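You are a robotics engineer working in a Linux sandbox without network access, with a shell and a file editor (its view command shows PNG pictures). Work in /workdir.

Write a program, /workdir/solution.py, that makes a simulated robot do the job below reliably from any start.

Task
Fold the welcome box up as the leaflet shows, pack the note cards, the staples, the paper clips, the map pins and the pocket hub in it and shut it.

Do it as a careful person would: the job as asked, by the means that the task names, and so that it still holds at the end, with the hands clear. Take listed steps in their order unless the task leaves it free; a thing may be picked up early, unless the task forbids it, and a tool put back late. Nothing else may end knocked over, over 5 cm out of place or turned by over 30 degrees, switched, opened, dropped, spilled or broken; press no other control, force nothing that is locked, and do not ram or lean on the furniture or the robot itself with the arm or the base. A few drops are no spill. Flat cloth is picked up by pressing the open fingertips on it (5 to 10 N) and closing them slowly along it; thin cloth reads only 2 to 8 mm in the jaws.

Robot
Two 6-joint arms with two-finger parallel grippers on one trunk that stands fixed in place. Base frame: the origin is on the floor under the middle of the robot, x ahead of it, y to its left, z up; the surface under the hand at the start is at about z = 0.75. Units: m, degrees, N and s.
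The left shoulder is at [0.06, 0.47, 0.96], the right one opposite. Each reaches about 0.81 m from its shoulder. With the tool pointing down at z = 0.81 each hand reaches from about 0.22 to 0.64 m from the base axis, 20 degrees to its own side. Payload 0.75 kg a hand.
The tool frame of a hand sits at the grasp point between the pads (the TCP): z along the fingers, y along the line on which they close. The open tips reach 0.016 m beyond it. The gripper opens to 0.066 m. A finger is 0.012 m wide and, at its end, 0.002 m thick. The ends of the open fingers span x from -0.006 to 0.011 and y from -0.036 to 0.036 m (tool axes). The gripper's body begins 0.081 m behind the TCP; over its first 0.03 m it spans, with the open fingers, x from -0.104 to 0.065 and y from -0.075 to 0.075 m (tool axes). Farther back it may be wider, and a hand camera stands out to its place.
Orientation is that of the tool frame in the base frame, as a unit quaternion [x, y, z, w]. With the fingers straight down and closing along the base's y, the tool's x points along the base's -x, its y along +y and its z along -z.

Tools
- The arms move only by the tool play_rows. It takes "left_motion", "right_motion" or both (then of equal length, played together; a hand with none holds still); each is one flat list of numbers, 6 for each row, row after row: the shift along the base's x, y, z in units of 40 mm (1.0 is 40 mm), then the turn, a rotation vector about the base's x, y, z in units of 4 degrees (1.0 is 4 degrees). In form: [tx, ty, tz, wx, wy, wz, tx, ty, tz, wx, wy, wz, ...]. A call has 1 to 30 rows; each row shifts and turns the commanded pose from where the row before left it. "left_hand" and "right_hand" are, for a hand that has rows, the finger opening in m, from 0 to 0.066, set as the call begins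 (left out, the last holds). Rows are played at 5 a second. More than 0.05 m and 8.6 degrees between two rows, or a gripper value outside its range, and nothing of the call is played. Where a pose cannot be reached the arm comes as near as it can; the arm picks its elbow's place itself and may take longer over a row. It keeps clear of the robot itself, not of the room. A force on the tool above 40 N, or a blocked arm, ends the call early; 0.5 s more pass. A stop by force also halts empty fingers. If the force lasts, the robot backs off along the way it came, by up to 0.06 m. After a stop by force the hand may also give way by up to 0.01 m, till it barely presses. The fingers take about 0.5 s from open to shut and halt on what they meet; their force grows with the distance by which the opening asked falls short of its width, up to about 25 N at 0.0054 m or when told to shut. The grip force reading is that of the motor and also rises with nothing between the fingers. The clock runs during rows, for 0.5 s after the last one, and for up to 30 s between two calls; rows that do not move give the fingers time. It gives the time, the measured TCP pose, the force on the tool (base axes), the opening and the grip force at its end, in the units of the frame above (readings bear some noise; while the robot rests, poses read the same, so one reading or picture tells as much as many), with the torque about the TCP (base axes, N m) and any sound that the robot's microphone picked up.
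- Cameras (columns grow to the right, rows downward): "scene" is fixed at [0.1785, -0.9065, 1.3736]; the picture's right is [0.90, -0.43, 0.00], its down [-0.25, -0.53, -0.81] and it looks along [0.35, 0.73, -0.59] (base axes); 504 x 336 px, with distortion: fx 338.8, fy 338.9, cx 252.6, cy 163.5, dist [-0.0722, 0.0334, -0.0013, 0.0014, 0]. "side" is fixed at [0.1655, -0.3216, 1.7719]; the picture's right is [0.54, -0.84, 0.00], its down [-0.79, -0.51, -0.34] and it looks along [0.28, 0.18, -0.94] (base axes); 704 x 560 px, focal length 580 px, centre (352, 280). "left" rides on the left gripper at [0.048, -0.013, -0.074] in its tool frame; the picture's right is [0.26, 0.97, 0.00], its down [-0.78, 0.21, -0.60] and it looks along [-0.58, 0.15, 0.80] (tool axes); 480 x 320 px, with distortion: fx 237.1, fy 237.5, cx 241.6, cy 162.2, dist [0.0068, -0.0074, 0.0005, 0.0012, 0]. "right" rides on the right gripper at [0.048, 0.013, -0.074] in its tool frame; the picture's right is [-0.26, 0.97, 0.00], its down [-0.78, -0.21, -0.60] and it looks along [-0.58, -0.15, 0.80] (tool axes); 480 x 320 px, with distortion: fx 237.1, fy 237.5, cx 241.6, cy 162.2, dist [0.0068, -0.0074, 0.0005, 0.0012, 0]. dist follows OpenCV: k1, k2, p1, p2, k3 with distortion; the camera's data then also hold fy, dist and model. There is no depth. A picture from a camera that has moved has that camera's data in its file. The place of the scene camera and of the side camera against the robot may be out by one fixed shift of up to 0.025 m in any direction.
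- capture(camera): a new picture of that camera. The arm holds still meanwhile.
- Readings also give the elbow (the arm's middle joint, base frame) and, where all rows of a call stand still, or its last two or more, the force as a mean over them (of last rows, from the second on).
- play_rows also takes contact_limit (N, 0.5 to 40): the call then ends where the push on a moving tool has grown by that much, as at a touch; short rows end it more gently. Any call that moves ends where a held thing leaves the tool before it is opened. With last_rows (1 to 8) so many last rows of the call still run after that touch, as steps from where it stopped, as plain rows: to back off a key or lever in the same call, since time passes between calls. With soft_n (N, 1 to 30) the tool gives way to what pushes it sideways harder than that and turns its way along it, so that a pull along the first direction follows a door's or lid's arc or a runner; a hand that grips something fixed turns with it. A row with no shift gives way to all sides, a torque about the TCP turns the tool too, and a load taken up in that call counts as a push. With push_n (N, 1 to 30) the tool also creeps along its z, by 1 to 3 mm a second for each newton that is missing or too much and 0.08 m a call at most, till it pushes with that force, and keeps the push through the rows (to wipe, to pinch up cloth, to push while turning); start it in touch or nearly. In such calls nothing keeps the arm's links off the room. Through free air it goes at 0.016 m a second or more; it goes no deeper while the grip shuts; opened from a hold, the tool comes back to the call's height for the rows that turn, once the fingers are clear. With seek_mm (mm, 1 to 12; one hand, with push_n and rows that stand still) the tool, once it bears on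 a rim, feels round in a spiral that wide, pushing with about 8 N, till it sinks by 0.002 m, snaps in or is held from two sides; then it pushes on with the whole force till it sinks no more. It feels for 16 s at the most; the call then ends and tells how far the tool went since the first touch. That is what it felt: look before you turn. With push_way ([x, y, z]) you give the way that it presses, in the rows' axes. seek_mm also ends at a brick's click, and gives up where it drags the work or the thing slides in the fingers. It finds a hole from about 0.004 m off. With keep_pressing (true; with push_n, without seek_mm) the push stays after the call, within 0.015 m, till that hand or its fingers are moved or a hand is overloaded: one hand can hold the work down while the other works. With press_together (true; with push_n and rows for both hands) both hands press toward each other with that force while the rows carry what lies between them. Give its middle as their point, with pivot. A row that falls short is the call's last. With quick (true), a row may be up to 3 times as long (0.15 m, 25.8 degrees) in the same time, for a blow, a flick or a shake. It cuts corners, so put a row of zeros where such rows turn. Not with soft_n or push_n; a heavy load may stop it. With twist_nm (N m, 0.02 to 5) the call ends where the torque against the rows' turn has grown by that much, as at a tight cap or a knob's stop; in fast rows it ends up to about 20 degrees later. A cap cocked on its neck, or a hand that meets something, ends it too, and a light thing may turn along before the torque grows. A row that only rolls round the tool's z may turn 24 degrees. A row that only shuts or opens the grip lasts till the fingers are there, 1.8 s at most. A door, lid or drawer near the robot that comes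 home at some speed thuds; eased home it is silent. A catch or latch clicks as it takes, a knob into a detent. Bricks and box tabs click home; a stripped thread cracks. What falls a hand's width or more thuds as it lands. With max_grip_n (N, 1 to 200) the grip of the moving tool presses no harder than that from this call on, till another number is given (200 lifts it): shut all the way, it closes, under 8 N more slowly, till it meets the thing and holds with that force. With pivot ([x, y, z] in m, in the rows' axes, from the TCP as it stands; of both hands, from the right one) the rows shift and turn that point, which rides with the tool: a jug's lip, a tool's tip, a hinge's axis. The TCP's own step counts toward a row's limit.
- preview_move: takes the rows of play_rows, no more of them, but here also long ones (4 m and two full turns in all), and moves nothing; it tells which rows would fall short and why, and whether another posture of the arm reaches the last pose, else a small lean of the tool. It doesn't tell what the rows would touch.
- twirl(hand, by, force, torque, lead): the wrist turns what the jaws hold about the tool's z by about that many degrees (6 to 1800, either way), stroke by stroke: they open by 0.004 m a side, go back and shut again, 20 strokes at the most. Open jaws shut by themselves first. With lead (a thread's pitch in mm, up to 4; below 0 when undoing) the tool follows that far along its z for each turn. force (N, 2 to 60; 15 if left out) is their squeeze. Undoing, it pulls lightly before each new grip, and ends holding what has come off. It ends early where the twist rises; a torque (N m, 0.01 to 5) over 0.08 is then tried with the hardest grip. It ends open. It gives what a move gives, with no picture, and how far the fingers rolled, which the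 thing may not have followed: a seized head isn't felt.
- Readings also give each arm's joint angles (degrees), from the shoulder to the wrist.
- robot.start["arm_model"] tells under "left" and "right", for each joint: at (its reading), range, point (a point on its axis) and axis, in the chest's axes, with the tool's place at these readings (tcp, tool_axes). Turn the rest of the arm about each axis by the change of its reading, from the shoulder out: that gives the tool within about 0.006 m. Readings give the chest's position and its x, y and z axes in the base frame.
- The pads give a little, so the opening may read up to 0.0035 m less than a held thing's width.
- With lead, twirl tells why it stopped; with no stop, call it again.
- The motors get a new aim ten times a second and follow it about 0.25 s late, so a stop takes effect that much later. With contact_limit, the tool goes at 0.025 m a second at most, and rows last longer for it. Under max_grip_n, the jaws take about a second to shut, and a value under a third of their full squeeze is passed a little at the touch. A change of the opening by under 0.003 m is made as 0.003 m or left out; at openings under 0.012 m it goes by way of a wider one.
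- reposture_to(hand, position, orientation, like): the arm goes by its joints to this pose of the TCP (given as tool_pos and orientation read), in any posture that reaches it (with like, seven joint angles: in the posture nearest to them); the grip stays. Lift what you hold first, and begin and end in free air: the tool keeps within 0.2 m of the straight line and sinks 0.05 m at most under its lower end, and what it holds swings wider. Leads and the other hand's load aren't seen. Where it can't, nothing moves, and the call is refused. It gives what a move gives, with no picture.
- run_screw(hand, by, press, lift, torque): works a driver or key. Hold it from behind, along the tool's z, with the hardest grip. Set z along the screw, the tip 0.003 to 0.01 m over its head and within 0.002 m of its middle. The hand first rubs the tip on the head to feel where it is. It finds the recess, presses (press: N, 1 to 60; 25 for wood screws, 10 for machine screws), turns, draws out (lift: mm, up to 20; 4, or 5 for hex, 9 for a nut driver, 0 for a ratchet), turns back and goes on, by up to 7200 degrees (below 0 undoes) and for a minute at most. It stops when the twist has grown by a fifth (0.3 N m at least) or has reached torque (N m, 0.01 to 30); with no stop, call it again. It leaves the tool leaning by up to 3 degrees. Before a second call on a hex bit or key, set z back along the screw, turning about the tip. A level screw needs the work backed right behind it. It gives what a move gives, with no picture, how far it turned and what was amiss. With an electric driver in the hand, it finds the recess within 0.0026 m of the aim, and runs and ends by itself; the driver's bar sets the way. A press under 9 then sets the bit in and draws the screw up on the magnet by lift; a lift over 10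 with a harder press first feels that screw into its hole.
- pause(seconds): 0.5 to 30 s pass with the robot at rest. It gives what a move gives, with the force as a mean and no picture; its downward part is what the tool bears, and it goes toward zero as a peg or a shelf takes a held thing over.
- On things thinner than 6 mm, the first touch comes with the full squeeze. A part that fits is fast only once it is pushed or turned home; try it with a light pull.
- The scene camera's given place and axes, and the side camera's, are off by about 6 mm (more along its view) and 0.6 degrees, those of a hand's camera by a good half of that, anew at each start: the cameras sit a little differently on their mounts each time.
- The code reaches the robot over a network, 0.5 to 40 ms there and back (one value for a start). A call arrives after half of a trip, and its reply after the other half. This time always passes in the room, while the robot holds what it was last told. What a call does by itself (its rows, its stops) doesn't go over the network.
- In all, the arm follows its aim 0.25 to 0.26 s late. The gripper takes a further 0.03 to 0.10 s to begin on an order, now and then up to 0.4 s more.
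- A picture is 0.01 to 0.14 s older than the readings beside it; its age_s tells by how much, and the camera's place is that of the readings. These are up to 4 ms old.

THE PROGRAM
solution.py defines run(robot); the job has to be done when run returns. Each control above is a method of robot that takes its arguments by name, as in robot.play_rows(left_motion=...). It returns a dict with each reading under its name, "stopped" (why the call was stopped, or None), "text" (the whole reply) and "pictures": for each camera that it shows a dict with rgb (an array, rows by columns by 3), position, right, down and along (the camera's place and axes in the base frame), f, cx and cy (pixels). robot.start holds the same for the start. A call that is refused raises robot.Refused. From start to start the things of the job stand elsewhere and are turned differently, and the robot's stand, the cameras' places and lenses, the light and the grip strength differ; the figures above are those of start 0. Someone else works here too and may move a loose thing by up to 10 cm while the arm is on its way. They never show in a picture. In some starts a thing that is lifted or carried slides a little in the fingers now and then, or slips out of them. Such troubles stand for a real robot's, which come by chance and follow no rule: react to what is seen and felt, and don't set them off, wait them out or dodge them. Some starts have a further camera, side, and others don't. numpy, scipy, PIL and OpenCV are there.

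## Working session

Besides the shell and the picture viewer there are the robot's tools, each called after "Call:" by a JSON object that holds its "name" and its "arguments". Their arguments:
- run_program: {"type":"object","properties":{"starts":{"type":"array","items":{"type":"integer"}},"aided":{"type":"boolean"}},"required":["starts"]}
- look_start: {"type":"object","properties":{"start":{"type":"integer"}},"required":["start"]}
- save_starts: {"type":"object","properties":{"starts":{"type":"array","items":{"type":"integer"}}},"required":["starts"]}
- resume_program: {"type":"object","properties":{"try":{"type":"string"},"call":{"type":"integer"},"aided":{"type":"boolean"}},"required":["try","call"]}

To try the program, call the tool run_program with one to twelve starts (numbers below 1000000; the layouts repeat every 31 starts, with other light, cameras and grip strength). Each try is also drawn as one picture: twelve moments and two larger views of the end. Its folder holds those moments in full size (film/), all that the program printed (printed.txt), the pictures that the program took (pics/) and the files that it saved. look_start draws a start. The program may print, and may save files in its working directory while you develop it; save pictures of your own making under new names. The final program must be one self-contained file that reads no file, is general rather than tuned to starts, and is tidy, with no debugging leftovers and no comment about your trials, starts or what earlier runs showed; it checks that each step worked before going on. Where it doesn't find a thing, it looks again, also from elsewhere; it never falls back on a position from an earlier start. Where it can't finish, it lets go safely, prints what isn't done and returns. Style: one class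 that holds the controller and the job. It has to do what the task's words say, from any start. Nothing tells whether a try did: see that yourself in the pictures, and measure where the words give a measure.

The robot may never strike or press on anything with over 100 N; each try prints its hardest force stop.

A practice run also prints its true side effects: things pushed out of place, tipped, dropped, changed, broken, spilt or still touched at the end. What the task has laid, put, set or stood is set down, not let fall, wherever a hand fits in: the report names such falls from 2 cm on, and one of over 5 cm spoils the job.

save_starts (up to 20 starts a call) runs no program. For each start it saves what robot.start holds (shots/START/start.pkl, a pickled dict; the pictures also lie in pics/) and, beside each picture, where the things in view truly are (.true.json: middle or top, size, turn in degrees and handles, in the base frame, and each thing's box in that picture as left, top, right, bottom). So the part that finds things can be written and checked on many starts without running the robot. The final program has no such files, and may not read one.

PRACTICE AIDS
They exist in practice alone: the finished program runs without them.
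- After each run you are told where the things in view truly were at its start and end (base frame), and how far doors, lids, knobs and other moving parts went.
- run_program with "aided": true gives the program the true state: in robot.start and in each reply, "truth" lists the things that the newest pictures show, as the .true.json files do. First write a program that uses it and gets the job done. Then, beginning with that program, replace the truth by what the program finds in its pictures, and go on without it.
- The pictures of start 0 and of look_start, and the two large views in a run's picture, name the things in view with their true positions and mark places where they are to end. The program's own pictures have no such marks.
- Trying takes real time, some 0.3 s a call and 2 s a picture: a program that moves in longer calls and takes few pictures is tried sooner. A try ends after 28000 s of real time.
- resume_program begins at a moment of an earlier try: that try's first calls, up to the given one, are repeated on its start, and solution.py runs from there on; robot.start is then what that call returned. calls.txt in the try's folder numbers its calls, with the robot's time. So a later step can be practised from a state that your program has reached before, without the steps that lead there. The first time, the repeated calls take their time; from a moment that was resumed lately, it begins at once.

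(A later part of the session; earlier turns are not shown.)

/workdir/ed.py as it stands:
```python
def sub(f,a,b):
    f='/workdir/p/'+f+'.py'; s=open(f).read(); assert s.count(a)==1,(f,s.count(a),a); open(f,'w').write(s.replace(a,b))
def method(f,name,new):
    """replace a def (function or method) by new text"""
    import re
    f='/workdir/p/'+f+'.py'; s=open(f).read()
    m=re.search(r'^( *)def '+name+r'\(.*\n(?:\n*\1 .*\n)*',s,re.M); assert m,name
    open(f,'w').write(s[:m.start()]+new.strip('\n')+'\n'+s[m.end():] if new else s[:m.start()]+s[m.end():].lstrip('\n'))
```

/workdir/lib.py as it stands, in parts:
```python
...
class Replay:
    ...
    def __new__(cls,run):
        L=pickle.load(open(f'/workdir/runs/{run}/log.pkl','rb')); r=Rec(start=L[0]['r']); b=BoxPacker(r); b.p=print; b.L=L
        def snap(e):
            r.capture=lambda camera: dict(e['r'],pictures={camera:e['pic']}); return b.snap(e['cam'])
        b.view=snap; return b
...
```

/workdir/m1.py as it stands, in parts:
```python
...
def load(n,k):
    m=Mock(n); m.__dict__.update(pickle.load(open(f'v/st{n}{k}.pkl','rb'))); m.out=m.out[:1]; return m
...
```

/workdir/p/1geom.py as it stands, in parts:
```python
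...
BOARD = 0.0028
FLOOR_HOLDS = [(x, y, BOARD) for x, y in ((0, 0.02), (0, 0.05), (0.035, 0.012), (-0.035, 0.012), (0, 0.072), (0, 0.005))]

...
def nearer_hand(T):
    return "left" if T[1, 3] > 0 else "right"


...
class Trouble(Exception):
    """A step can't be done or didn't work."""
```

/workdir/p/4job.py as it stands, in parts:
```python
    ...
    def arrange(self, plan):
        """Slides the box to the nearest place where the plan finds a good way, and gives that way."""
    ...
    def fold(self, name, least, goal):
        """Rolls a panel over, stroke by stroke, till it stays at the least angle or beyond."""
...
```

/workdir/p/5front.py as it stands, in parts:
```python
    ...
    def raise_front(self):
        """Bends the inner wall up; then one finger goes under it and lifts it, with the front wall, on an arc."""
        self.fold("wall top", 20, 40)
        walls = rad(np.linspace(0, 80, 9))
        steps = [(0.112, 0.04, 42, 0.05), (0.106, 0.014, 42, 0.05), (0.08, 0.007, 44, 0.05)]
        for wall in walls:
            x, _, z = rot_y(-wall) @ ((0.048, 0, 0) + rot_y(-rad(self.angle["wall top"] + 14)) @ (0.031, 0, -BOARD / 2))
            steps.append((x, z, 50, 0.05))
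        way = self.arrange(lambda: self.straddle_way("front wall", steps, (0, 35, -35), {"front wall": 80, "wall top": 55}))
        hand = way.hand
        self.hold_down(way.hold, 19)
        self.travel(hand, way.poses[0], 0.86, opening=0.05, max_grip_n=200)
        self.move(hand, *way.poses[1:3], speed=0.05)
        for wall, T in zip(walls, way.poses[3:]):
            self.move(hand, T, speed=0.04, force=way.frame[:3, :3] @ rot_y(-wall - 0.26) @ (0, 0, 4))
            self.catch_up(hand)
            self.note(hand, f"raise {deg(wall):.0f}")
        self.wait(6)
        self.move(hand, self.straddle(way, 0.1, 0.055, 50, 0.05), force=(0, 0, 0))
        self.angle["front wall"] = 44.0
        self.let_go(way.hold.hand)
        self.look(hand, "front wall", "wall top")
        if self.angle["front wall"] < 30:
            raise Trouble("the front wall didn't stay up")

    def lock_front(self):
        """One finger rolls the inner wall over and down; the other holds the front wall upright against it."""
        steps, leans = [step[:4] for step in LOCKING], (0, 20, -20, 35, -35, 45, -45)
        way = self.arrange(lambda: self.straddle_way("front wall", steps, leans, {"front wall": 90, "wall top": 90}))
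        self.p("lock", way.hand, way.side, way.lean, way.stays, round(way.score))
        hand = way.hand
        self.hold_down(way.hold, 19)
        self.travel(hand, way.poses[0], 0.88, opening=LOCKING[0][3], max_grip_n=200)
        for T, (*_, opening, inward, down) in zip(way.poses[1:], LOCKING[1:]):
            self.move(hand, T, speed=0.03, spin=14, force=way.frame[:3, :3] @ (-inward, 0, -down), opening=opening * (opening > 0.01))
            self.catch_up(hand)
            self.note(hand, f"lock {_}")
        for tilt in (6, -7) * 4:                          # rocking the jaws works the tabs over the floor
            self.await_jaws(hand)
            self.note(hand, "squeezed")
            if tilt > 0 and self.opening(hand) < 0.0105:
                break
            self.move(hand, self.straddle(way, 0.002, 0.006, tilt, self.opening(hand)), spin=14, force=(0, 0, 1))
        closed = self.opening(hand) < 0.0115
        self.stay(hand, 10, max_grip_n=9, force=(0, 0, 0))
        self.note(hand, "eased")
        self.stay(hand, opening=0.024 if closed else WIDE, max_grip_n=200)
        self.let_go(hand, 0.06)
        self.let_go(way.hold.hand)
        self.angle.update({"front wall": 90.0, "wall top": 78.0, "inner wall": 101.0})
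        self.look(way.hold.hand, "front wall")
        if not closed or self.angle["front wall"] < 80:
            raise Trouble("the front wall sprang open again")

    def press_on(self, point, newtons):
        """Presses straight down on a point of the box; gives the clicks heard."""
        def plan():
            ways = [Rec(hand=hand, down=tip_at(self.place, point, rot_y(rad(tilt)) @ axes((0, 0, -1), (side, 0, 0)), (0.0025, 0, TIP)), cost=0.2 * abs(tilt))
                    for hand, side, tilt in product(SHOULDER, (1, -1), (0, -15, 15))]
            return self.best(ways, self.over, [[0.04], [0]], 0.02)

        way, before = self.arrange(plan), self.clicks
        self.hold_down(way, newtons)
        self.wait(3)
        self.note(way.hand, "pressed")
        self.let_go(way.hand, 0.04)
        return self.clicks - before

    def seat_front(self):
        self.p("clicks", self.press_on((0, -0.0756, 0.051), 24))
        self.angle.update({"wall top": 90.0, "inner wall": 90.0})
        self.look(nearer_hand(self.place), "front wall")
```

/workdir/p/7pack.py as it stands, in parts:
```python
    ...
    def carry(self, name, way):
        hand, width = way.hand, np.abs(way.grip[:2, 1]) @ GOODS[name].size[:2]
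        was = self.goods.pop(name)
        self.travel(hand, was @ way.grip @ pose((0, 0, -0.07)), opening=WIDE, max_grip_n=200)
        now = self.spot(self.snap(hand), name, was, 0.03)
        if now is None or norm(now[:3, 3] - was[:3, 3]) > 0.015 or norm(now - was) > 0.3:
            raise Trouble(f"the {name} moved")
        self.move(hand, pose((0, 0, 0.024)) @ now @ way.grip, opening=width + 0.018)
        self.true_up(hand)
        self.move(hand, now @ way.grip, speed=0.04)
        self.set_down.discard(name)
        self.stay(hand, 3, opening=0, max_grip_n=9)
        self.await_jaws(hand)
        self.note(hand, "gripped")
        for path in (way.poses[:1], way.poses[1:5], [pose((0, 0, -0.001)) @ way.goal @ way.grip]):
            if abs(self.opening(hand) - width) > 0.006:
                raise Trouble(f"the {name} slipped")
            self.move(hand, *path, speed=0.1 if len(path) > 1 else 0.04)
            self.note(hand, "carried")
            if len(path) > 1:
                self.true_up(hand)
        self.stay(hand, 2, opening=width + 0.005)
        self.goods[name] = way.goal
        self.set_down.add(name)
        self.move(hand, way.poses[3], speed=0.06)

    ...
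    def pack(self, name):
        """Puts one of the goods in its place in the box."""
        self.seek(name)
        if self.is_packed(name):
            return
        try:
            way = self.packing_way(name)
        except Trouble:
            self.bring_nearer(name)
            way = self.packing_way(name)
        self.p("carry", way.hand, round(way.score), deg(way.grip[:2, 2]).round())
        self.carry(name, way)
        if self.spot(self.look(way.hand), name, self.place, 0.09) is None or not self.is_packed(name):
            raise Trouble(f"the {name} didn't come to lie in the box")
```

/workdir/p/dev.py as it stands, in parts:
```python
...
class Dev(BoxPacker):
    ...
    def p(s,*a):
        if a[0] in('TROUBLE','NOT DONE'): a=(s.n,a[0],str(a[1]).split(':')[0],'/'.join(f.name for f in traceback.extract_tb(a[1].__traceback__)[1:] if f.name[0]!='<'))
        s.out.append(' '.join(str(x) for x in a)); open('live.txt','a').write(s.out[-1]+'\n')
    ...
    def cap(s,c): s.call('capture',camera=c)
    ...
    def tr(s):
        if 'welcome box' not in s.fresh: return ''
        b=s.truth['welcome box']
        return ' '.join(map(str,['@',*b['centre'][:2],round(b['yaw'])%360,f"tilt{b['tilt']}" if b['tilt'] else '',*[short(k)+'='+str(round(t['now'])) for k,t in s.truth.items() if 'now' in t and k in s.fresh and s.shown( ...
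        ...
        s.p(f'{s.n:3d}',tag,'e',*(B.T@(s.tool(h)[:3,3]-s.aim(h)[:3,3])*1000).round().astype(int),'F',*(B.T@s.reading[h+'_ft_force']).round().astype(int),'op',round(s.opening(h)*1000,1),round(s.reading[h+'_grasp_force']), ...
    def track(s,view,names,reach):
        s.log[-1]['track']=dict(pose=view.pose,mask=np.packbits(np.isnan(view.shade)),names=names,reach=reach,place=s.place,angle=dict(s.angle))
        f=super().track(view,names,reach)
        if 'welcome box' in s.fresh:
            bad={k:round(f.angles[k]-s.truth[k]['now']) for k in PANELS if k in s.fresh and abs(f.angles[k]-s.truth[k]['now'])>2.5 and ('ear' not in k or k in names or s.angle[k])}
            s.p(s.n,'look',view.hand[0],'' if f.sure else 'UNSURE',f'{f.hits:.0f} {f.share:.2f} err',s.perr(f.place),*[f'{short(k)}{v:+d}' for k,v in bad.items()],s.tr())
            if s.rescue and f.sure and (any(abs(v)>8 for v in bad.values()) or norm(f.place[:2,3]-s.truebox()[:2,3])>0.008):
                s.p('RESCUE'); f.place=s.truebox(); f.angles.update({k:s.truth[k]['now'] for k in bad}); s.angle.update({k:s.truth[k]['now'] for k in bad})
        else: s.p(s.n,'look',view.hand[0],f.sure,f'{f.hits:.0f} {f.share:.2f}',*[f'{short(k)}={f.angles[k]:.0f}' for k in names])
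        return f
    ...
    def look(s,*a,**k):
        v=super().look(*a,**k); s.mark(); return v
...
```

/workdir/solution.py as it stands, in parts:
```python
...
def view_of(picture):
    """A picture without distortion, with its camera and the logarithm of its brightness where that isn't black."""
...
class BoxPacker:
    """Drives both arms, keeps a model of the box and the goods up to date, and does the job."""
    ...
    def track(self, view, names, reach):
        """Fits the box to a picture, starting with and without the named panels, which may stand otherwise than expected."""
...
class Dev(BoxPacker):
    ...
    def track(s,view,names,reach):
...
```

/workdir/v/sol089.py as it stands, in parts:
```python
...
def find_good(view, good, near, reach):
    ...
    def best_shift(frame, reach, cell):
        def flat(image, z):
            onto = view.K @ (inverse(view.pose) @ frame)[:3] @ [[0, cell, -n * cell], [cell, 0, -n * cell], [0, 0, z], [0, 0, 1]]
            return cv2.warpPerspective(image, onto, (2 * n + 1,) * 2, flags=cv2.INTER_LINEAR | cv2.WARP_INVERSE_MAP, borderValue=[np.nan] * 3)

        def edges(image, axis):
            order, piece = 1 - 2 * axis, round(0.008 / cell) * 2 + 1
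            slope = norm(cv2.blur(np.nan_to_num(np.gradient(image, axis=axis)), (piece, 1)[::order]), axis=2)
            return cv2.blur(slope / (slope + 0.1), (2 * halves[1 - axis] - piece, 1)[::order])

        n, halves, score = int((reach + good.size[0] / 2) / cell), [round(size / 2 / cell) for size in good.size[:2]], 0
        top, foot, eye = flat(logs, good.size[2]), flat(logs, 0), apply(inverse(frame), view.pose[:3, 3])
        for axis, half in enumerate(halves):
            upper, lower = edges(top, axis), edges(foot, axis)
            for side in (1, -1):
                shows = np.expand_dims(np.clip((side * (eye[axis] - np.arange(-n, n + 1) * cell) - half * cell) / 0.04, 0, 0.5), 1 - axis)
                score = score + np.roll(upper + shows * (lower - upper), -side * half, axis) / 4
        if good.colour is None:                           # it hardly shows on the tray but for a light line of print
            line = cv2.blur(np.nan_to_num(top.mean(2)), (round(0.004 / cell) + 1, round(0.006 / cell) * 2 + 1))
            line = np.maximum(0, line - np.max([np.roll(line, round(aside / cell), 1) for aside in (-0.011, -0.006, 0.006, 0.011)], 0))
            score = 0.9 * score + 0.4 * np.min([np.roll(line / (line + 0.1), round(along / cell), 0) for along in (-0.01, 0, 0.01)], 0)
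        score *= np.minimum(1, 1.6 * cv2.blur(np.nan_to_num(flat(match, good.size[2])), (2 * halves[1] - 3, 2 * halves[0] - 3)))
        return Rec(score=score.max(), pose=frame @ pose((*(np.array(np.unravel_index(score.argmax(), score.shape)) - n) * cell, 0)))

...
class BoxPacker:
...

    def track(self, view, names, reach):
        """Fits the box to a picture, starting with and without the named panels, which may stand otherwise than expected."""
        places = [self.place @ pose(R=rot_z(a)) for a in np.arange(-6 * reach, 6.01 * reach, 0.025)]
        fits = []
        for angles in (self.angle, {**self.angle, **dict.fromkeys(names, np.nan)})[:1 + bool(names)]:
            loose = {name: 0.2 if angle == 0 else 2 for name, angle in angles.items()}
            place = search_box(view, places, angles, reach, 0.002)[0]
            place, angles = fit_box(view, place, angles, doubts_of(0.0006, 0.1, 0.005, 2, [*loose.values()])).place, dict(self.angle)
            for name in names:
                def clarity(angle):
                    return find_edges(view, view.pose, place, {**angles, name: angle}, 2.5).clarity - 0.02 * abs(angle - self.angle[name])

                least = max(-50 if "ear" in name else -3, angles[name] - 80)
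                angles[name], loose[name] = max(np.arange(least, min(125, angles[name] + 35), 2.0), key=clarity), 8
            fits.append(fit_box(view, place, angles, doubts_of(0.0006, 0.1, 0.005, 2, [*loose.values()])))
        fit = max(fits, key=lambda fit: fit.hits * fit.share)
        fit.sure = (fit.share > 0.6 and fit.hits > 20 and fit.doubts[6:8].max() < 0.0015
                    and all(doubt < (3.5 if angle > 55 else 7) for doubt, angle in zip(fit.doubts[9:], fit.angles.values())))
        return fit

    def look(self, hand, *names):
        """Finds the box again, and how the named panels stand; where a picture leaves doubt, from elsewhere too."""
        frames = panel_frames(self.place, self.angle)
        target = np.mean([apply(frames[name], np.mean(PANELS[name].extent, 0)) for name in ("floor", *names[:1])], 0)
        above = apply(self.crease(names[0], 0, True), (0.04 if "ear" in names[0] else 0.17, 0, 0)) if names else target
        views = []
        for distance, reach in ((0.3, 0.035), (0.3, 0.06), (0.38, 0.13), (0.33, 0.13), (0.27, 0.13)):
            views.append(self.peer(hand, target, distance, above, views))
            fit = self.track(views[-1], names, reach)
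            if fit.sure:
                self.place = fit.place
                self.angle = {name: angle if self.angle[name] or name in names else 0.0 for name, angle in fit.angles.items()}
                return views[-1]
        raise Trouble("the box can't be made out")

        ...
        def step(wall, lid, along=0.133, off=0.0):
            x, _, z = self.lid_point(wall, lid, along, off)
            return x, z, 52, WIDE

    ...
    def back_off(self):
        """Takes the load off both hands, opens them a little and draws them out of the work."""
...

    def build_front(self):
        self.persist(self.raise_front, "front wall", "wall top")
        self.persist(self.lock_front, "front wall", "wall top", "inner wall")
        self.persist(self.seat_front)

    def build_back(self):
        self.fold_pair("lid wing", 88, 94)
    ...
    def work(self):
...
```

```bash
cd /workdir; cat t19.py; cat > t26.py <<'E'
import pickle,sys,glob
from solution import *
L={"front wall": 90.0, "wall top": 78.0, "inner wall": 101.0}; S={"front wall": 52.0, "wall top": 47.0, "inner wall": 60.0}
for r in sorted(glob.glob('runs/089*')):
  for e in pickle.load(open(r+'/log.pkl','rb')):
    t=e.get('track')
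    if t and t['angle']['inner wall']>50 and 'front wall' in t['names']:
        v=view_of(e['pic']); v.pose=t['pose']; v.shade[np.unpackbits(t['mask']).reshape(v.shade.shape)>0]=np.nan
        b=BoxPacker.__new__(BoxPacker); b.place=t['place']; o=[]
        for H in (L,S):
            b.angle=t['angle']|H|{'left side':89.5,'right side':89.5}; f=b.track(v,(),0.035); o+=[f.sure,round(f.hits),round(f.share,2),round(f.hits*f.share),'|']
        print(r[-2:],e['tag'],e['truth']['front wall']['now'],*o)
E
python3 t26.py
```

```text
from lib import *
# replay tracker on logged looks: python3 t19.py run[,run] 
ims=[]; N=[0,0,0]
for run in sorted(r[5:] for a in sys.argv[1].split(',') for r in glob.glob(f'runs/{a}*')):
    b=Replay(run)
    for e in b.L:
        if 'track' not in e or 'welcome box' not in e['fresh']: continue
        k=e['track']; v=b.view(e); v.pose=k['pose']; b.place=k['place']; b.angle=dict(k['angle'])
        if run<'074':
            b.angle.update({n:e['truth'][n]['now'] for n in PANELS if 'ear' in n and n in e['truth'] and k['names'] and n[:4]!=k['names'][0][:4]})
            if k['names'] and 'side' in k['names'][0] and b.angle[k['names'][0]]>75: k['names']+=tuple(k['names'][0][:-4]+x for x in('front ear',))
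        f=b.track(v,k['names'],k['reach']); T={n:e['truth'][n]['now'] for n in PANELS if n in e['fresh']}
        bad={n:(round(T[n]),round(k['angle'][n]),round(f.angles[n])) for n in T if abs(f.angles[n]-T[n])>(3 if n in k['names'] else 6 if "ear" not in n or k["angle"][n] and run>"074" else 99)}
        N[0]+=1; N[1]+=bool(bad and f.sure); N[2]+=not f.sure
        if bad or not f.sure:
            print(len(ims),run[4:],e['tag'],'' if f.sure else 'UNSURE',round(f.hits),f.share.round(2),perr(f.place,truebox(e['truth'],e['fresh'])),{''.join(w[0] for w in n.split())+'*'*(n in k['names']):x for n,x in bad.items()})
            if any(n in k['names'] for n in bad) or not f.sure: ims.append(draw(v,f))
print('looks, wrong, unsure',N)
if ims: montage(ims[:9])
34 414 89.6 True 43 0.68 29 | True 36 0.62 22 |
34 416 89.6 False 38 0.56 21 | False 33 0.54 18 |
34 425 89.4 False 28 0.78 22 | False 19 0.57 11 |
34 427 89.4 True 53 0.81 43 | True 42 0.7 29 |
37 404 51.9 False 42 0.6 25 | True 46 0.69 32 |
37 406 51.9 False 22 0.32 7 | True 43 0.71 31 |
37 408 51.9 True 34 0.62 21 | True 50 0.87 43 |
37 410 51.9 False 22 0.48 11 | True 28 0.64 18 |
37 412 51.9 False 26 0.47 12 | True 43 0.77 33 |
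37 414 51.9 False 25 0.62 16 | True 35 0.83 29 |
37 416 51.9 True 45 0.66 30 | True 58 0.9 52 |
37 418 51.9 True 70 0.72 51 | True 82 0.88 72 |
37 420 51.9 True 81 0.75 61 | True 92 0.86 79 |
37 422 51.9 True 66 0.61 40 | True 74 0.82 61 |
37 424 51.9 True 67 0.63 42 | True 77 0.83 65 |
37 426 51.9 True 66 0.71 47 | True 79 0.88 70 |
37 428 51.9 True 70 0.76 53 | True 83 0.9 75 |
37 430 51.9 False 36 0.54 19 | True 56 0.74 42 |
37 432 51.9 False 33 0.56 18 | True 45 0.8 36 |
37 434 51.9 True 46 0.61 28 | True 55 0.8 44 |
37 436 51.9 True 66 0.68 45 | True 79 0.84 67 |
37 438 51.9 True 65 0.72 47 | True 87 0.86 74 |
37 440 51.9 False 35 0.51 18 | True 54 0.71 38 |
37 442 51.9 True 40 0.63 25 | True 53 0.77 40 |
43 389 89.5 True 58 0.84 48 | True 54 0.74 40 |
43 398 89.4 False 33 0.8 26 | False 22 0.54 12 |
43 400 89.4 True 40 0.84 34 | True 32 0.64 21 |
60 437 89.5 True 55 0.74 41 | True 47 0.68 32 |
60 446 89.4 False 33 0.78 25 | False 26 0.63 16 |
60 448 89.4 True 53 0.83 44 | True 39 0.65 25 |
```

```bash
cd /workdir && python3 - <<'E'
from ed import *
sub('3see','def track(self, view, names, reach):','def track(self, view, expected, names, reach):')
sub('3see','for angles in (self.angle, {**self.angle, **dict.fromkeys(names, np.nan)})[:1 + bool(names)]:','for angles in (expected, expected | dict.fromkeys(names, np.nan))[:1 + bool(names)]:')
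sub('3see','.place, dict(self.angle)','.place, dict(expected)')
sub('3see','{**angles, name: angle}, 2.5).clarity - 0.02 * abs(angle - self.angle[name])','angles | {name: angle}, 2.5).clarity - 0.02 * abs(angle - expected[name])')
sub('3see','''    def look(self, hand, *names):
        """Finds the box again, and how the named panels stand; where a picture leaves doubt, from elsewhere too."""''','''    def look(self, hand, *names, states=({},)):
        """Finds the box again, how the named panels stand and which state it is in; in doubt, from elsewhere too."""''')
sub('3see','''            fit = self.track(views[-1], names, reach)
''','''            fits = [self.track(views[-1], self.angle | state, names, reach) for state in states]
            fit = max(fits, key=lambda fit: fit.hits * fit.share)
''')
sub('dev','def track(s,view,names,reach):','def track(s,view,expected,names,reach):')
sub('dev','angle=dict(s.angle))\n        f=super().track(view,names,reach)','angle=dict(expected))\n        f=super().track(view,expected,names,reach)\n        if "welcome box" in s.fresh and expected!=s.angle and abs(expected["front wall"]-s.truth["front wall"]["now"])>20: s.p(s.n,"alt",round(f.hits),round(f.share,2)); return f')
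sub('1geom','''FLOOR_HOLDS =''','''FRONT = ("front wall", "wall top", "inner wall")
RAISED, SPRUNG, LOCKED, SEATED = (dict(zip(FRONT, angles)) for angles in ((45, 30, 3), (52, 47, 60), (90, 78, 101), (90, 90, 90)))
FLOOR_HOLDS =''')
sub('5front','''        self.angle.update({"front wall": 90.0, "wall top": 78.0, "inner wall": 101.0})
        self.look(way.hold.hand, "front wall")
        if not closed or self.angle["front wall"] < 80:
            raise Trouble("the front wall sprang open again")
''','''        self.check_front(way.hold.hand, LOCKED if closed else SPRUNG)

    def check_front(self, hand, expected):
        self.angle.update(expected)
        self.look(hand, states=(expected, SPRUNG))
        if self.angle["front wall"] < 75:
            raise Trouble("the front wall sprang open again")
''')
sub('5front','''"""Presses straight down on a point of the box; gives the clicks heard."""''','''"""Presses straight down on a point of the box."""''')
sub('5front','way, before = self.arrange(plan), self.clicks','way = self.arrange(plan)')
sub('5front','        return self.clicks - before\n','')
method('5front','seat_front','''
    def seat_front(self):
        """Locks the front wall, and presses on its top till both tabs have clicked home."""
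        if self.angle["front wall"] < 75:
            self.clicks = 0
            self.lock_front()
        for x in (0, 0.056, -0.056):
            self.press_on((x, -0.0756, 0.051), 24)
            self.p("clicks", self.clicks)
            self.check_front(nearer_hand(self.place), SEATED)
            if self.clicks >= 2:
                break
''')
method('8run','persist','''
    def persist(self, step, *names, states=({},)):
        """Does a step; after trouble it backs off, looks at the box and the named panels, and tries again."""
        for attempt in range(4):
            try:
                if attempt:
                    self.look(nearer_hand(self.place), *names, states=states)
                return step()
            except Trouble as trouble:
                self.p("TROUBLE", trouble)
                self.back_off()
                if attempt == 3:
                    raise
''')
method('8run','build_front','''
    def build_front(self):
        self.persist(partial(self.fold, "wall top", 20, 40), "wall top")
        self.persist(self.raise_front, "front wall", "wall top")
        self.persist(self.seat_front, states=(RAISED, SPRUNG, LOCKED))
''')
sub('5front','''        """Bends the inner wall up; then one finger goes under it and lifts it, with the front wall, on an arc."""
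        self.fold("wall top", 20, 40)
''','''        """One finger goes under the inner wall, which is bent up, and lifts it, with the front wall, on an arc."""
''')
E
./oo 089 | tail -4 | cut -c1-900; sed -n '/MARK raising the back/,$p' runs/089_start43/out.txt | cut -c1-110 | grep -v MARK | head -40
```

```text
== 089_start34 (66 rs+6) rs:15,39,65 [108 STOP in row 5 (right hand): the held thing left the tool; the commanded] rs:86 ls:8,34,62,84,86,93 lbe:92 rbe:92 lfe:86 rfe:86 (352 wt+10) wt:28 (374 wt+8 iw-7) (384 wt+9 iw-7) [403 STOP in row 3 (left hand): the held thing left the tool; the commanded p] (416 fw-10) [clicks 2] llw:5,43 [484 STOP in row 2 (right hand): the force on the tool passed its limit at 40] [484  : stopped in row 2 (right hand): the force on the tool passed its limit at 40 N (the readings are from after the stop); the c] llw:97 (522 -0.3,-5.3mm) rlw:41,69,97 lf:2,4 (621 lf-26) lf:11,59 [lid 91 0.99 0.31] [END @ 0.372 -0.009 188 fw=89 bw=87 wt=90 rfe=90 rbe=90 iw=89 lfe=90 lf=88 clicks 2] [real 1770 cpu 122 sim 1857.3 calls 846] unsure 7
== 089_start37 (64 ls+9) ls:15,29,50,71,87 rs:31,62,88 lbe:92 rbe:91 lfe:87 rfe:87 wt:10 (340 wt+6) wt:36 (373 wt+6) [389 STOP in row 4 (left hand): the held thing left the tool; the commanded p] [391 STOP in row 4 (left hand): the held thing left the tool; the commanded p] [393 STOP in row 3 (left hand): the held thing left the tool; the commanded p] [412  box can't be made out lock_front/look/look] [422  box can't be made out look/look] [432  box can't be made out look/look] [442  box can't be made out look/look] [442 NOT DONE the box can't be made out build_front/persist/look/look] [END @ 0.389 -0.129 166 ls=88 rbe=90 lbe=91 clicks 0] [real 1067 cpu 144 sim 1069.2 calls 444] unsure 20
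== 089_start43 (77 rs+7) rs:14,36,63,87 ls:4 (159 ls-7) ls:26,57,85 [201 STOP in row 5 (right hand): the held thing left the tool; the commanded] ls:88 lbe:92 rbe:93 lfe:86 rfe:87 (325 wt+7) wt:29 [375 STOP in row 3 (left hand): the held thing left the tool; the commanded p] [378 STOP in row 3 (left hand): the held thing left the tool; the commanded p] (389 fw-8) [clicks 2] llw:41,70,96 rlw:41,68,96 lf:1 [544 STOP in row 2 (right hand): the force on the tool passed its limit at 44] [544  : stopped in row 2 (right hand): the force on the tool passed its limit at 44 N (the readings are from after the stop); the c] (566 lf-20) lf:16,59 (638 iw+8) (653 iw+8) (665 iw+7) (679 iw+8) (698 iw+8) [698  note cards didn't come to lie in the box pack/pack] [711  pocket hub moved pack/pack/carry] (750 iw+7) (760 iw+8) [lid 92 0.99 0.3] [END @ 0.392 -0.018 185 rbe=91 rfe=90 bw=88 fw=89 iw=86 wt=93 lf=8
== 089_start60 rs:18,44,66,86 [123 STOP in row 5 (right hand): the held thing left the tool; the commanded] [126 STOP in row 2 (right hand): the force on the tool passed its limit at 44] [126  : stopped in row 2 (right hand): the force on the tool passed its limit at 44 N (the readings are from after the stop); the c] ls:8,36,62 [200 STOP in row 5 (right hand): the held thing left the tool; the commanded] ls:80,88 lbe:93 rbe:93 lfe:86 rfe:86 wt:20,38 [422 STOP in row 4 (left hand): the held thing left the tool; the commanded p] [424 STOP in row 4 (left hand): the held thing left the tool; the commanded p] [427 STOP in row 1 (left hand): the held thing left the tool; the commanded p] (437 fw-8) [clicks 2] llw:42 [488 STOP in row 1 (right hand): the force on the tool passed its limit at 44] [488  : stopped in row 1 (right hand): the force on the tool passed its limit at 44 N (the readings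 
623 spot mp 0.81 1.6 -0.3 0.4 
carry left -9 [-38.   0.]
626 spot mp 0.84 1.6 -0.3 -0.6 
638 look l  37 0.63 err 0.1 -1.2 -0.3 fw-3 iw+8 rfe-3 lfe-3 @ 0.433 -0.075 179 
638 spot mp 0.74 0.9 0.6 0.4 in [53. 40. 13.] 89 t0
640 spot s 0.73 -0.3 0.3 -0.6 
carry left -3 [-18.   0.]
642 spot s 0.74 0.7 0.4 0.4 
653 look l  52 0.66 err 1.2 -0.1 -0.2 iw+8 rfe-4 lfe-3 @ 0.432 -0.074 179 
653 spot s 0.75 0.4 0.2 0.8 in [ 56. -25.  11.] 89 t0
655 spot pc 0.74 0.0 1.7 -0.6 
shift to [ 0.408 -0.039] 187
665 look r  34 0.61 err 0.8 -3.9 -0.7 iw+7 rfe-4 @ 0.401 -0.044 187 
carry left -2 [18.  9.]
668 spot pc 0.73 1.2 0.9 -0.6 
679 look l  73 0.73 err 1.0 0.3 -0.1 iw+8 rfe-4 @ 0.401 -0.044 187 
679 spot pc 0.75 0.9 2.2 -0.4 in [-51. -21.  13.] 88 t0
681 spot nc 0.05 False 
683 spot nc 0.59 0.9 0.8 0.4 
carry left -5 [29.  0.]
687 spot nc 0.66 14.6 4.0 0.4 
698 look l  34 0.62 err 0.9 0.3 -0.1 iw+8 rfe-4 @ 0.402 -0.046 187 
698 spot nc 0.54 5.4 -45.6 -1.5 in [ 2. -6. 12.] 89 t0
698 TROUBLE the note cards didn't come to lie in the box pack/pack
701 look r UNSURE 18 0.32 err 27.2 2.8 0.9 @ 0.402 -0.046 187  bw=39
703 look r  47 0.68 err 0.4 -0.2 -0.5 @ 0.402 -0.046 187 
706 spot nc 0.71 0.9 0.2 -0.5 in [ 2. -6. 12.] 89 t0
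708 spot ph 0.80 0.4 4.1 -1.6 
carry left -9 [-38.  -7.]
711 spot ph 0.80 7.5 -4.5 -0.6 
711 TROUBLE the pocket hub moved pack/pack/carry
716 look r UNSURE 24 0.70 err 0.3 -0.3 -0.1 @ 0.402 -0.046 187 
718 look r  48 0.72 err 0.5 -0.0 -0.5 @ 0.402 -0.046 187 
720 spot ph 0.90 0.8 -3.0 -0.6 
shift to [ 0.377 -0.041] 195
730 look r UNSURE 28 0.54 err 0.8 -2.1 -0.4 iw+6 rfe-4 @ 0.373 -0.047 194 
732 look r UNSURE 24 0.58 err 0.5 -1.1 0.2 iw+8 rfe-4 @ 0.373 -0.047 194 
734 look r  23 0.68 err 0.4 -0.8 -0.1 rfe-4 @ 0.373 -0.047 194 
carry left -6 [-38.   0.]
737 spot ph 0.91 0.8 2.1 -0.6 
```

```bash
cd /workdir && python3 - <<'E'
from ed import *
sub('1see','''        return Rec(score=score.max(), pose=frame @''','''        score -= 0.03 * np.add.outer(*[(np.arange(-n, n + 1) * cell / reach) ** 2] * 2)
        return Rec(score=score.max(), pose=frame @''')
sub('7pack','name, was, 0.03)','name, was, 0.007)')
sub('7pack','name, self.place, 0.09) is None','name, way.goal, 0.02) is None')
sub('3see','''            fit = max(fits, key=lambda fit: fit.hits * fit.share)
            if fit.sure:
                self.place = fit.place
                self.angle = {name: angle if self.angle[name] or name in names else 0.0 for name, angle in fit.angles.items()}
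''','''            fit = max(fits, key=lambda fit: fit.hits * fit.share)
            if fit.sure:
                self.place, self.angle = fit.place, fit.angles
''')
sub('3see','''fit.angles.values())))
        return fit''','''fit.angles.values())))
        fit.angles |= {name: angle for name, angle in expected.items() if name not in names and not 0 < angle < 75}
        return fit''')
E
cat > p/x.py <<'E'
STATE=None
def job(d): d.work(); d.cap('scene'); d.last={}; d.p('END',d.tr(),'clicks',d.clicks)
E
cp p/x.py v/xfull.py; ./mk; cat t23.py | head -30; cat mock.py m1.py
```

```text
from lib import *
from multiprocessing import Pool
cv2.setNumThreads(1)
def one(n):
    st=pickle.load(open(f'shots/{n}/start.pkl','rb')); b=BoxPacker(Rec(start=st,capture=lambda camera:st)); v=b.snap('left'); T=things(n)
    L={t['name']:t for t in json.load(open(f'shots/{n}/pics/000_left.true.json'))['things'] if t['name'] in GOODS and 'box' in t}
    if len(L)<3: return '',np.zeros((130,130,3),np.uint8)
    P=np.array([t['centre'] for t in L.values()]); U=np.array([np.reshape(t['box'],(2,2)).mean(0) for t in L.values()]); C=v.pose
    f=lambda x:C@pose(x[:3]*.005,rot_matrix(x[3:]*.06))
    v.pose=f(least_squares(lambda x:np.r_[x,(project(v,P,f(x))-U).ravel()],np.zeros(6),loss='soft_l1').x)
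    im=cv2.resize(np.clip(v.rgb*330/np.percentile(v.rgb,98),0,255).astype(np.uint8),None,fx=1.5,fy=1.5,interpolation=cv2.INTER_CUBIC); o=[]; t0=time.time()
    for k,g in list(GOODS.items())[1:2]:
        s,F=vars(find_good(v,g,pose((*P.mean(0)[:2],.754)),.17)).values(); draw_good(im,v,g,F,1.5,(255,0,255))
        e=norm(F[:2,3]-T[k]['centre'][:2])*1000; a=deg(wrap(2*(heading(F)-rad(T[k]['yaw']))))/2
        o.append(f'{s*100:.0f}'+(f'({e:.0f},{a:.0f})' if e>3 or abs(a)>3 else ''))
    return f'{n}: '+' '.join(o)+f' t{time.time()-t0:.0f}'*(n==0),cv2.getRectSubPix(im,(130,130),tuple(project(v,T[k]['centre'])*1.5))
R=Pool(2).map(one,[int(a) for a in sys.argv[1:]] or range(31)); print(' '.join(r[0] for r in R)); montage([r[1] for r in R],8,1400)
from lib import *
import traceback
EDGE={}
class Mock(BoxPacker):
    def __init__(s,n):
        st=pickle.load(open(f'shots/{n}/start.pkl','rb')); super().__init__(Rec(start=st,Refused=KeyError)); s.out=[]; s.rows=0; s.tr=things(n)
        s.place=truebox(s.tr); V=[]
        try: s.tray,s.near_limit,s.far_limit=pickle.load(open(f'v/map{n}.pkl','rb'))
        except OSError:
            for c in ('scene','side'):
                v=view_of(st['pictures'][c]); v.pose=s.place@inverse(search_box(v,[s.place],s.angle,0.06,0.004)[0])@v.pose; V.append(v)
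            s.map_table(V)
            c=np.array([s.tr[k]['centre'] for k in ('note cards','map pins','pocket hub') if k in s.tr])
            if norm(s.tray[:2,3]-(c[0]+c[1:].mean(0))[:2]/2)>0.05:
                d=c[1:].mean(0)-c[0]; s.tray=pose((*(c[0]+c[1:].mean(0))[:2]/2,TABLE),rot_z(np.arctan2(d[1],d[0])+np.pi/2)); print('tray fixed',n)
            pickle.dump((s.tray,s.near_limit,s.far_limit),open(f'v/map{n}.pkl','wb'))
        for h in SHOULDER: s.park(h)
    def p(s,*a): pass
    def note(s,*a): pass
    def mark(s,*a): pass
    def play(s,hand,path,opening=None,force=None,**o):
        a=s.arm[hand]; a.q=path[-1]; s.rows+=len(path)+2.5
        if opening is not None: a.opening=opening
        if force is not None: a.force=np.array(force,float)
    def reposture(s,h,q): s.arm[h].q=q; s.out.append('REPOST')
    def joints(s,h): return s.arm[h].q
    def tool(s,h): return s.aim(h)
    def opening(s,h): return s.arm[h].opening
    def true_up(s,h): pass
    def catch_up(s,h): pass
    def press(s,h,n): s.stay(h,4,force=(0,0,-n))
    def wait(s,t): s.rows+=5*t
    def snap(s,h): return Rec(q=s.arm[h].q)
    def track(s,v,names,reach): return Rec(sure=True,place=s.place,angles=s.angle)
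    def shift_box(s,g): s.out.append(f'>({g[0,3]*100:.0f},{g[1,3]*100:.0f},{deg(heading(g))%360:.0f})'); super().shift_box(g)
    def arrange(s,*a):
        w=super().arrange(*a); t=f'{w.hand[0]}{-w.score:.0f}'
        if t!=s.out[-1]: s.out.append(t)
        return w
def dry(n):
    m=Mock(n); t=time.time(); m.out.append(f'{n}:({m.place[0,3]*100:.0f},{m.place[1,3]*100:.0f},{deg(heading(m.place))%360:.0f})')
    try: job(m)
    except Trouble as e: m.out.append('FAIL '+str(e)[:40]+' in '+'/'.join(f.name for f in traceback.extract_tb(e.__traceback__)[2:5]))
    return ' '.join(m.out)+f' T{m.rows/5:.0f} cpu{time.time()-t:.0f}'
def main(j):
    global job; job=j
    from multiprocessing import Pool
    cv2.setNumThreads(1)
    for r in Pool(2).imap(dry,[int(a) for a in sys.argv[1:]] or range(31)): print(r,flush=True)
def why(s,hand,poses,opening,others=(),touch=np.inf):
    path=joint_path(hand,in_rows(poses[0],poses,0.2,40))
    if path is None: return print('nopath',[None if joints_for(hand,T) is None else deg(joints_for(hand,T)).round().astype(int).tolist() for T in (poses[0],poses[len(poses)//2],poses[-1])])
    f,b=(np.vstack(p) for p in zip(*[arm_points(hand,q,opening) for q in path])); w=np.vstack([f,b]); l=np.vstack([f[f[:,2]>touch],b]); x,y,z=w.T
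    g=dict(stand=np.maximum(x-.198,z-.865).min(),far=(np.interp(y,*s.far_limit)-x+.7*(z-TABLE)).min(),tray=(outside(apply(inverse(s.tray),w),-TRAY-(0,0,1),TRAY+(0,0,.018))-.004).min(),table=l[:,2].min()-TABLE-.002,edge=np.maximum(s.table_room(f)-.005,3*(f[:,2]-TABLE-.006)).min())
    for n,F in panel_frames(s.place,s.angle).items(): g[n]=outside(apply(inverse(F),l),*PANELS[n].extent).min()-.005
    if len(others): g['other']=cKDTree(others).query(w)[0].min()-.04
    q=deg(path); print({k:round(v*1000) for k,v in g.items() if v<.008},'jr',round(min(map(joint_room,path))),'q5',q[:,4].min().round(),'q3',q[:,2].min().round(),'swing',np.abs(np.diff(q,axis=0)).sum().round()); return path
def resumed(run,call):
    m=Mock(int(run.split('start')[1])%31); st=pickle.load(open(f'runs/{run}/states.pkl','rb'))[call]
    m.__dict__.update({k:v for k,v in st.items() if k not in('n',)}); m.out=['']; return m
def _spot(s,view,name,near,reach):
    t=s.tr[name]; return s.goods.setdefault(name,near if reach==0.03 else s.resting(pose(t['centre'],rot_z(rad(t['yaw'])))))
def _carry(s,name,way):
    s.opening=lambda h:np.abs(way.grip[:2,1])@GOODS[name].size[:2]; s.out.append(name[-4:]+'%d/%d'%tuple(abs(deg(way.grip[:2,2])).round())); BoxPacker.carry(s,name,way); del s.opening
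Mock.spot=_spot; Mock.carry=_carry
from mock import *
import copy
Mock.survey=lambda s:None
Mock.measure_lid=lambda s:[s.peer(h,apply(s.place,(0,0,0.05)),0.3,SHOULDER[h]) for h in SHOULDER] and 90
def p(s,*a):
    if a[0]=='TROUBLE': s.out.append('/'.join(f.name for f in traceback.extract_tb(a[1].__traceback__)[1:])); save(s,'F'); raise a[1]
    if a[0]=='NOT DONE': s.out.append('FAIL '+str(a[1])[:25])
def save(s,k): pickle.dump({a:v for a,v in s.__dict__.items() if a not in('robot','reading') and not callable(v)},open(f'v/st{s.out[0].split(":")[0]}{k}.pkl','wb'))
def load(n,k):
    m=Mock(n); m.__dict__.update(pickle.load(open(f'v/st{n}{k}.pkl','rb'))); m.out=m.out[:1]; return m
def mark(s,w): k=w.split()[2][:3].upper(); s.out.append('|'+k[0]); save(s,k)
Mock.p=p; Mock.mark=mark
if __name__=='__main__': main(lambda d:d.work())
```

```bash
cd /workdir && sed -i 's/def track(s,v,names,reach): return Rec(sure=True,place=s.place,angles=s.angle)/def track(s,v,e,names,reach): s.clicks=2; return Rec(sure=True,place=s.place,angles=e,hits=1,share=1)/; s/reach==0.03/reach==0.007/' mock.py && OMP_NUM_THREADS=1 python3 m1.py 0 1
```

```text
0:(35,-19,152) |B r3 >(39,-19,144) r3 |S r3 r4 r9 >(39,-16,176) r8 |E >(36,-16,184) r4 l2 >(32,-10,176) l11 r0 |F >(41,-13,152) r4 >(41,-16,176) r3 >(41,-10,176) r5 r13 |B >(39,-7,168) l4 pins29/0 |M l2 ples10/0 |S >(35,-7,184) l4 lips18/0 |P l4 ards29/0 |N l11  hub29/9 |P r9 |L T1341 cpu15
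1:(38,-20,158) |B r3 >(41,-23,166) r3 |S r3 >(38,-23,158) r3 >(38,-23,182) r8 |E r4 l2 >(34,-11,174) l7 r0 |F >(41,-14,150) r4 >(43,-14,174) r3 >(37,-11,174) r3 r11 |B l16 pins38/7 |M l10 ples18/9 |S >(32,-11,174) l12 lips18/9 |P l6 ards29/0 |N >(32,-8,190) l7  hub29/0 |P >(32,-11,174) r8 |L T1368 cpu20
```

Call:
{"name": "run_program", "arguments": {"starts": [31,63,64,66,67,68,69,71,72,73], "aided": true}}

```text
start 31: the program ran to its end; ended at 1240 s after 635 calls; force stops 0; side effects: none; picture: runs/100_start31/film.png
truly, at the start (base frame, m): welcome box middle [0.347, -0.19, 0.751], turned 152.0 degrees; note cards middle [0.362, 0.132, 0.763], turned 91.0 degrees; welcome box inside top [0.346, -0.191, 0.753], turned 152.0 degrees; staples middle [0.447, 0.101, 0.762], turned 176.0 degrees; paper clips middle [0.447, 0.167, 0.764], turned -179.0 degrees; map pins middle [0.544, 0.094, 0.764], turned 174.0 degrees; pocket hub middle [0.544, 0.162, 0.762], turned -180.0 degrees; welcome box front wall middle [0.396, -0.096, 0.751], turned to -0.0 degrees (shut 90.0, open 0.0); welcome box wall top middle [0.409, -0.072, 0.751], turned to -0.0 degrees (shut 90.0, open 0.0); welcome box right front ear middle [0.286, -0.036, 0.751], turned to -0.0 degrees (shut 90.0, open 0.0); welcome box right side middle [0.236, -0.131, 0.751], turned to 0.0 degrees (shut 90.0, open 0.0); welcome box inner wall middle [0.422, -0.048, 0.751], turned to -0.0 degrees (shut 90.0, open 0.0); welcome box left front ear middle [0.508, -0.154, 0.751], turned to -0.0 degrees (shut 90.0, open 0.0); welcome box back wall middle [0.297, -0.283, 0.751], turned to -0.0 degrees (shut 90.0, open 0.0); welcome box left side middle [0.458, -0.249, 0.751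], turned to 0.0 degrees (shut 90.0, open 0.0); welcome box right back ear middle [0.187, -0.224, 0.751], turned to 0.0 degrees (shut 90.0, open 0.0)
truly, at the end (base frame, m): welcome box middle [0.406, -0.213, 0.752], turned 178.0 degrees; note cards middle [0.362, 0.132, 0.763], turned 91.0 degrees; welcome box inside top [0.406, -0.215, 0.753], turned 178.0 degrees; staples middle [0.447, 0.101, 0.762], turned 176.0 degrees; paper clips middle [0.447, 0.167, 0.764], turned -179.0 degrees; map pins middle [0.544, 0.094, 0.764], turned 174.0 degrees; pocket hub middle [0.544, 0.162, 0.762], turned -180.0 degrees; welcome box right lid wing middle [0.284, -0.419, 0.752], turned to 0.1 degrees (shut 90.0, open 0.0); welcome box lid middle [0.4, -0.419, 0.751], turned to -0.0 degrees (shut 90.0, open 0.0); welcome box right back ear middle [0.328, -0.288, 0.776], turned to 91.5 degrees (shut 90.0, open 0.0); welcome box lid flap middle [0.397, -0.515, 0.752], turned to 0.0 degrees (shut 90.0, open 0.0); welcome box back wall middle [0.403, -0.319, 0.752], turned to 0.0 degrees (shut 90.0, open 0.0); welcome box left back ear middle [0.479, -0.293, 0.777], turned to 91.1 degrees (shut 90.0, open 0.0); welcome box left lid wing middle [0.515, -0.426, 0.752], turned to 0.4 degrees (shut 90.0, open 0.0); welcome box right side middle [0.304, -0.21, 0.776], turned to 88.4 degrees (shut 90.0, open 0.0); welcome box left side middle [0.508, -0.216, 0.776], turned to 87.5 degrees (shut 90.0, open 0.0)
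truly, parts that move: welcome box front wall turns from 90 (shut) to 0 (open) degrees: -0 at the start, -2.8 to 0.4 on the way, 0 at the end; welcome box wall top turns from 90 (shut) to 0 (open) degrees: -0 at the start, -0.2 to 6.8 on the way, 0.7 at the end; welcome box right front ear turns from 90 (shut) to 0 (open) degrees: -0 at the start, -38.6 to 147.5 on the way, 86.4 at the end; welcome box right side turns from 90 (shut) to 0 (open) degrees: 0 at the start, 0 to 149 on the way, 88.4 at the end; welcome box inner wall turns from 90 (shut) to 0 (open) degrees: -0 at the start, -0 to 5.9 on the way, 0.4 at the end; welcome box left front ear turns from 90 (shut) to 0 (open) degrees: -0 at the start, -28.7 to 148.1 on the way, 87.6 at the end; welcome box back wall turns from 90 (shut) to 0 (open) degrees: -0 at the start, -0.8 to 0.3 on the way, 0 at the end; welcome box left side turns from 90 (shut) to 0 (open) degrees: 0 at the start, 0 to 146.9 on the way, 87.5 at the end
Not done: locking the front wall, raising the back wall, packing the map pins, packing the staples, packing the paper clips, packing the note cards, packing the pocket hub, shutting the lid; the front wall didn't stay up.

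start 63: the program ran to its end; ended at 1877 s after 908 calls; force stops 0; side effects: none; picture: runs/100_start63/film.png
truly, at the start (base frame, m): welcome box middle [0.381, -0.199, 0.751], turned 158.0 degrees; note cards middle [0.443, 0.074, 0.763], turned 122.0 degrees; welcome box inside top [0.38, -0.201, 0.753], turned 158.0 degrees; staples middle [0.532, 0.092, 0.762], turned -153.0 degrees; paper clips middle [0.498, 0.148, 0.764], turned -148.0 degrees; map pins middle [0.618, 0.136, 0.764], turned -155.0 degrees; pocket hub middle [0.583, 0.194, 0.762], turned -149.0 degrees; welcome box right side middle [0.264, -0.152, 0.751], turned to 0.0 degrees (shut 90.0, open 0.0); welcome box right front ear middle [0.305, -0.053, 0.751], turned to -0.0 degrees (shut 90.0, open 0.0); welcome box front wall middle [0.421, -0.101, 0.751], turned to -0.0 degrees (shut 90.0, open 0.0); welcome box wall top middle [0.431, -0.076, 0.751], turned to -0.0 degrees (shut 90.0, open 0.0); goods tray middle [0.529, 0.122, 0.754], turned 119.0 degrees; welcome box inner wall middle [0.441, -0.051, 0.751], turned to -0.0 degrees (shut 90.0, open 0.0); welcome box right back ear middle [0.225, -0.25, 0.751], turned to 0.0 degrees (shut 90.0, open 0.0); welcome box back wall middle [0.342, -0.297, 0.751], turned to -0.0 degrees (shut 90.0, open 0.0); welcome box left side middle [0.498, -0.246, 0.751], turned to 0.0 degrees (shut 90.0, open 0.0)
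truly, at the end (base frame, m): welcome box middle [0.331, -0.119, 0.751], turned -177.0 degrees; note cards middle [0.327, -0.128, 0.762], turned 93.0 degrees; welcome box inside top [0.331, -0.121, 0.753], turned -177.0 degrees; staples middle [0.271, -0.093, 0.761], turned 94.0 degrees; paper clips middle [0.382, -0.083, 0.763], turned 93.0 degrees; map pins middle [0.278, -0.161, 0.763], turned 94.0 degrees; pocket hub middle [0.387, -0.147, 0.761], turned 92.0 degrees; welcome box back wall middle [0.336, -0.201, 0.776], turned to 87.5 degrees (shut 90.0, open 0.0); welcome box right back ear middle [0.262, -0.201, 0.775], turned to 89.8 degrees (shut 90.0, open 0.0); welcome box left back ear middle [0.409, -0.193, 0.775], turned to 90.0 degrees (shut 90.0, open 0.0); welcome box lid middle [0.331, -0.126, 0.799], turned to 93.1 degrees (shut 90.0, open 0.0); welcome box right lid wing middle [0.237, -0.129, 0.78], turned to 96.5 degrees (shut 90.0, open 0.0); welcome box right side middle [0.23, -0.125, 0.776], turned to 91.5 degrees (shut 90.0, open 0.0); welcome box left lid wing middle [0.426, -0.117, 0.78], turned to 95.8 degrees (shut 90.0, open 0.0); welcome box left side middle [0.432, -0.113, 0.776], turned to 91.6 degrees (shut 90.0, open 0.0); welcome box wall top middle [0.326, -0.04, 0.799], turned to 92.4 degrees (shut 90.0, open 0.0)
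truly, parts that move: welcome box right side turns from 90 (shut) to 0 (open) degrees: 0 at the start, 0 to 150.3 on the way, 91.5 at the end; welcome box right front ear turns from 90 (shut) to 0 (open) degrees: -0 at the start, -43.5 to 147.7 on the way, 89.6 at the end; welcome box front wall turns from 90 (shut) to 0 (open) degrees: -0 at the start, -3.6 to 90.8 on the way, 89.4 at the end; welcome box wall top turns from 90 (shut) to 0 (open) degrees: -0 at the start, -0.1 to 98.7 on the way, 92.4 at the end; welcome box inner wall turns from 90 (shut) to 0 (open) degrees: -0 at the start, -1.3 to 108.5 on the way, 86.7 at the end; welcome box right back ear turns from 90 (shut) to 0 (open) degrees: 0 at the start, -43.5 to 152.5 on the way, 89.8 at the end; welcome box back wall turns from 90 (shut) to 0 (open) degrees: -0 at the start, -1.1 to 90.6 on the way, 87.5 at the end; welcome box left side turns from 90 (shut) to 0 (open) degrees: 0 at the start, 0 to 153 on the way, 91.6 at the end
  return _nanquantile_unchecked(

start 64: the program ran to its end; ended at 1919 s after 936 calls; force stops 3, the hardest at 52 N; side effects: none; picture: runs/100_start64/film.png
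truly, at the start (base frame, m): welcome box middle [0.461, -0.252, 0.751], turned 168.0 degrees; note cards middle [0.412, 0.079, 0.763], turned 119.0 degrees; welcome box inside top [0.461, -0.254, 0.753], turned 168.0 degrees; staples middle [0.502, 0.091, 0.762], turned -156.0 degrees; paper clips middle [0.472, 0.15, 0.764], turned -151.0 degrees; map pins middle [0.591, 0.129, 0.764], turned -158.0 degrees; pocket hub middle [0.56, 0.19, 0.762], turned -152.0 degrees; goods tray middle [0.501, 0.122, 0.754], turned 116.0 degrees; welcome box right front ear middle [0.361, -0.121, 0.751], turned to -0.0 degrees (shut 90.0, open 0.0); welcome box right side middle [0.338, -0.226, 0.751], turned to 0.0 degrees (shut 90.0, open 0.0); welcome box inner wall middle [0.495, -0.096, 0.751], turned to -0.0 degrees (shut 90.0, open 0.0); welcome box front wall middle [0.484, -0.149, 0.751], turned to -0.0 degrees (shut 90.0, open 0.0); welcome box wall top middle [0.49, -0.122, 0.751], turned to -0.0 degrees (shut 90.0, open 0.0); welcome box right back ear middle [0.316, -0.328, 0.751], turned to 0.0 degrees (shut 90.0, open 0.0); welcome box back wall middle [0.438, -0.356, 0.751], turned to -0.0 degrees (shut 90.0, open 0.0)
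truly, at the end (base frame, m): welcome box middle [0.336, -0.111, 0.751], turned -175.0 degrees; note cards middle [0.333, -0.121, 0.762], turned 94.0 degrees; welcome box inside top [0.336, -0.113, 0.753], turned -175.0 degrees; staples middle [0.276, -0.089, 0.761], turned 93.0 degrees; paper clips middle [0.388, -0.078, 0.763], turned -86.0 degrees; map pins middle [0.286, -0.159, 0.763], turned 94.0 degrees; pocket hub middle [0.395, -0.142, 0.761], turned 94.0 degrees; welcome box back wall middle [0.342, -0.194, 0.776], turned to 87.5 degrees (shut 90.0, open 0.0); welcome box right back ear middle [0.268, -0.195, 0.775], turned to 90.4 degrees (shut 90.0, open 0.0); welcome box left back ear middle [0.415, -0.183, 0.775], turned to 90.9 degrees (shut 90.0, open 0.0); welcome box lid middle [0.336, -0.118, 0.799], turned to 93.0 degrees (shut 90.0, open 0.0); welcome box right lid wing middle [0.241, -0.123, 0.78], turned to 95.4 degrees (shut 90.0, open 0.0); welcome box right side middle [0.235, -0.119, 0.776], turned to 91.3 degrees (shut 90.0, open 0.0); welcome box left lid wing middle [0.431, -0.108, 0.78], turned to 94.1 degrees (shut 90.0, open 0.0); welcome box left side middle [0.436, -0.104, 0.776], turned to 91.6 degrees (shut 90.0, open 0.0); goods tray middle [0.501, 0.121, 0.754], turned 115.0 degrees
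truly, parts that move: welcome box right front ear turns from 90 (shut) to 0 (open) degrees: -0 at the start, -57.4 to 147.9 on the way, 89.6 at the end; welcome box right side turns from 90 (shut) to 0 (open) degrees: 0 at the start, 0 to 152.1 on the way, 91.3 at the end; welcome box inner wall turns from 90 (shut) to 0 (open) degrees: -0 at the start, -1 to 109.6 on the way, 89.6 at the end; welcome box front wall turns from 90 (shut) to 0 (open) degrees: -0 at the start, -6.8 to 90.5 on the way, 89.4 at the end; welcome box wall top turns from 90 (shut) to 0 (open) degrees: -0 at the start, -0.2 to 98.4 on the way, 89.6 at the end; welcome box right back ear turns from 90 (shut) to 0 (open) degrees: 0 at the start, -50.8 to 155.3 on the way, 90.4 at the end; welcome box back wall turns from 90 (shut) to 0 (open) degrees: -0 at the start, -5.5 to 90.6 on the way, 87.5 at the end; welcome box right lid wing turns from 90 (shut) to 0 (open) degrees: 0 at the start, 0 to 161.9 on the way, 95.4 at the end

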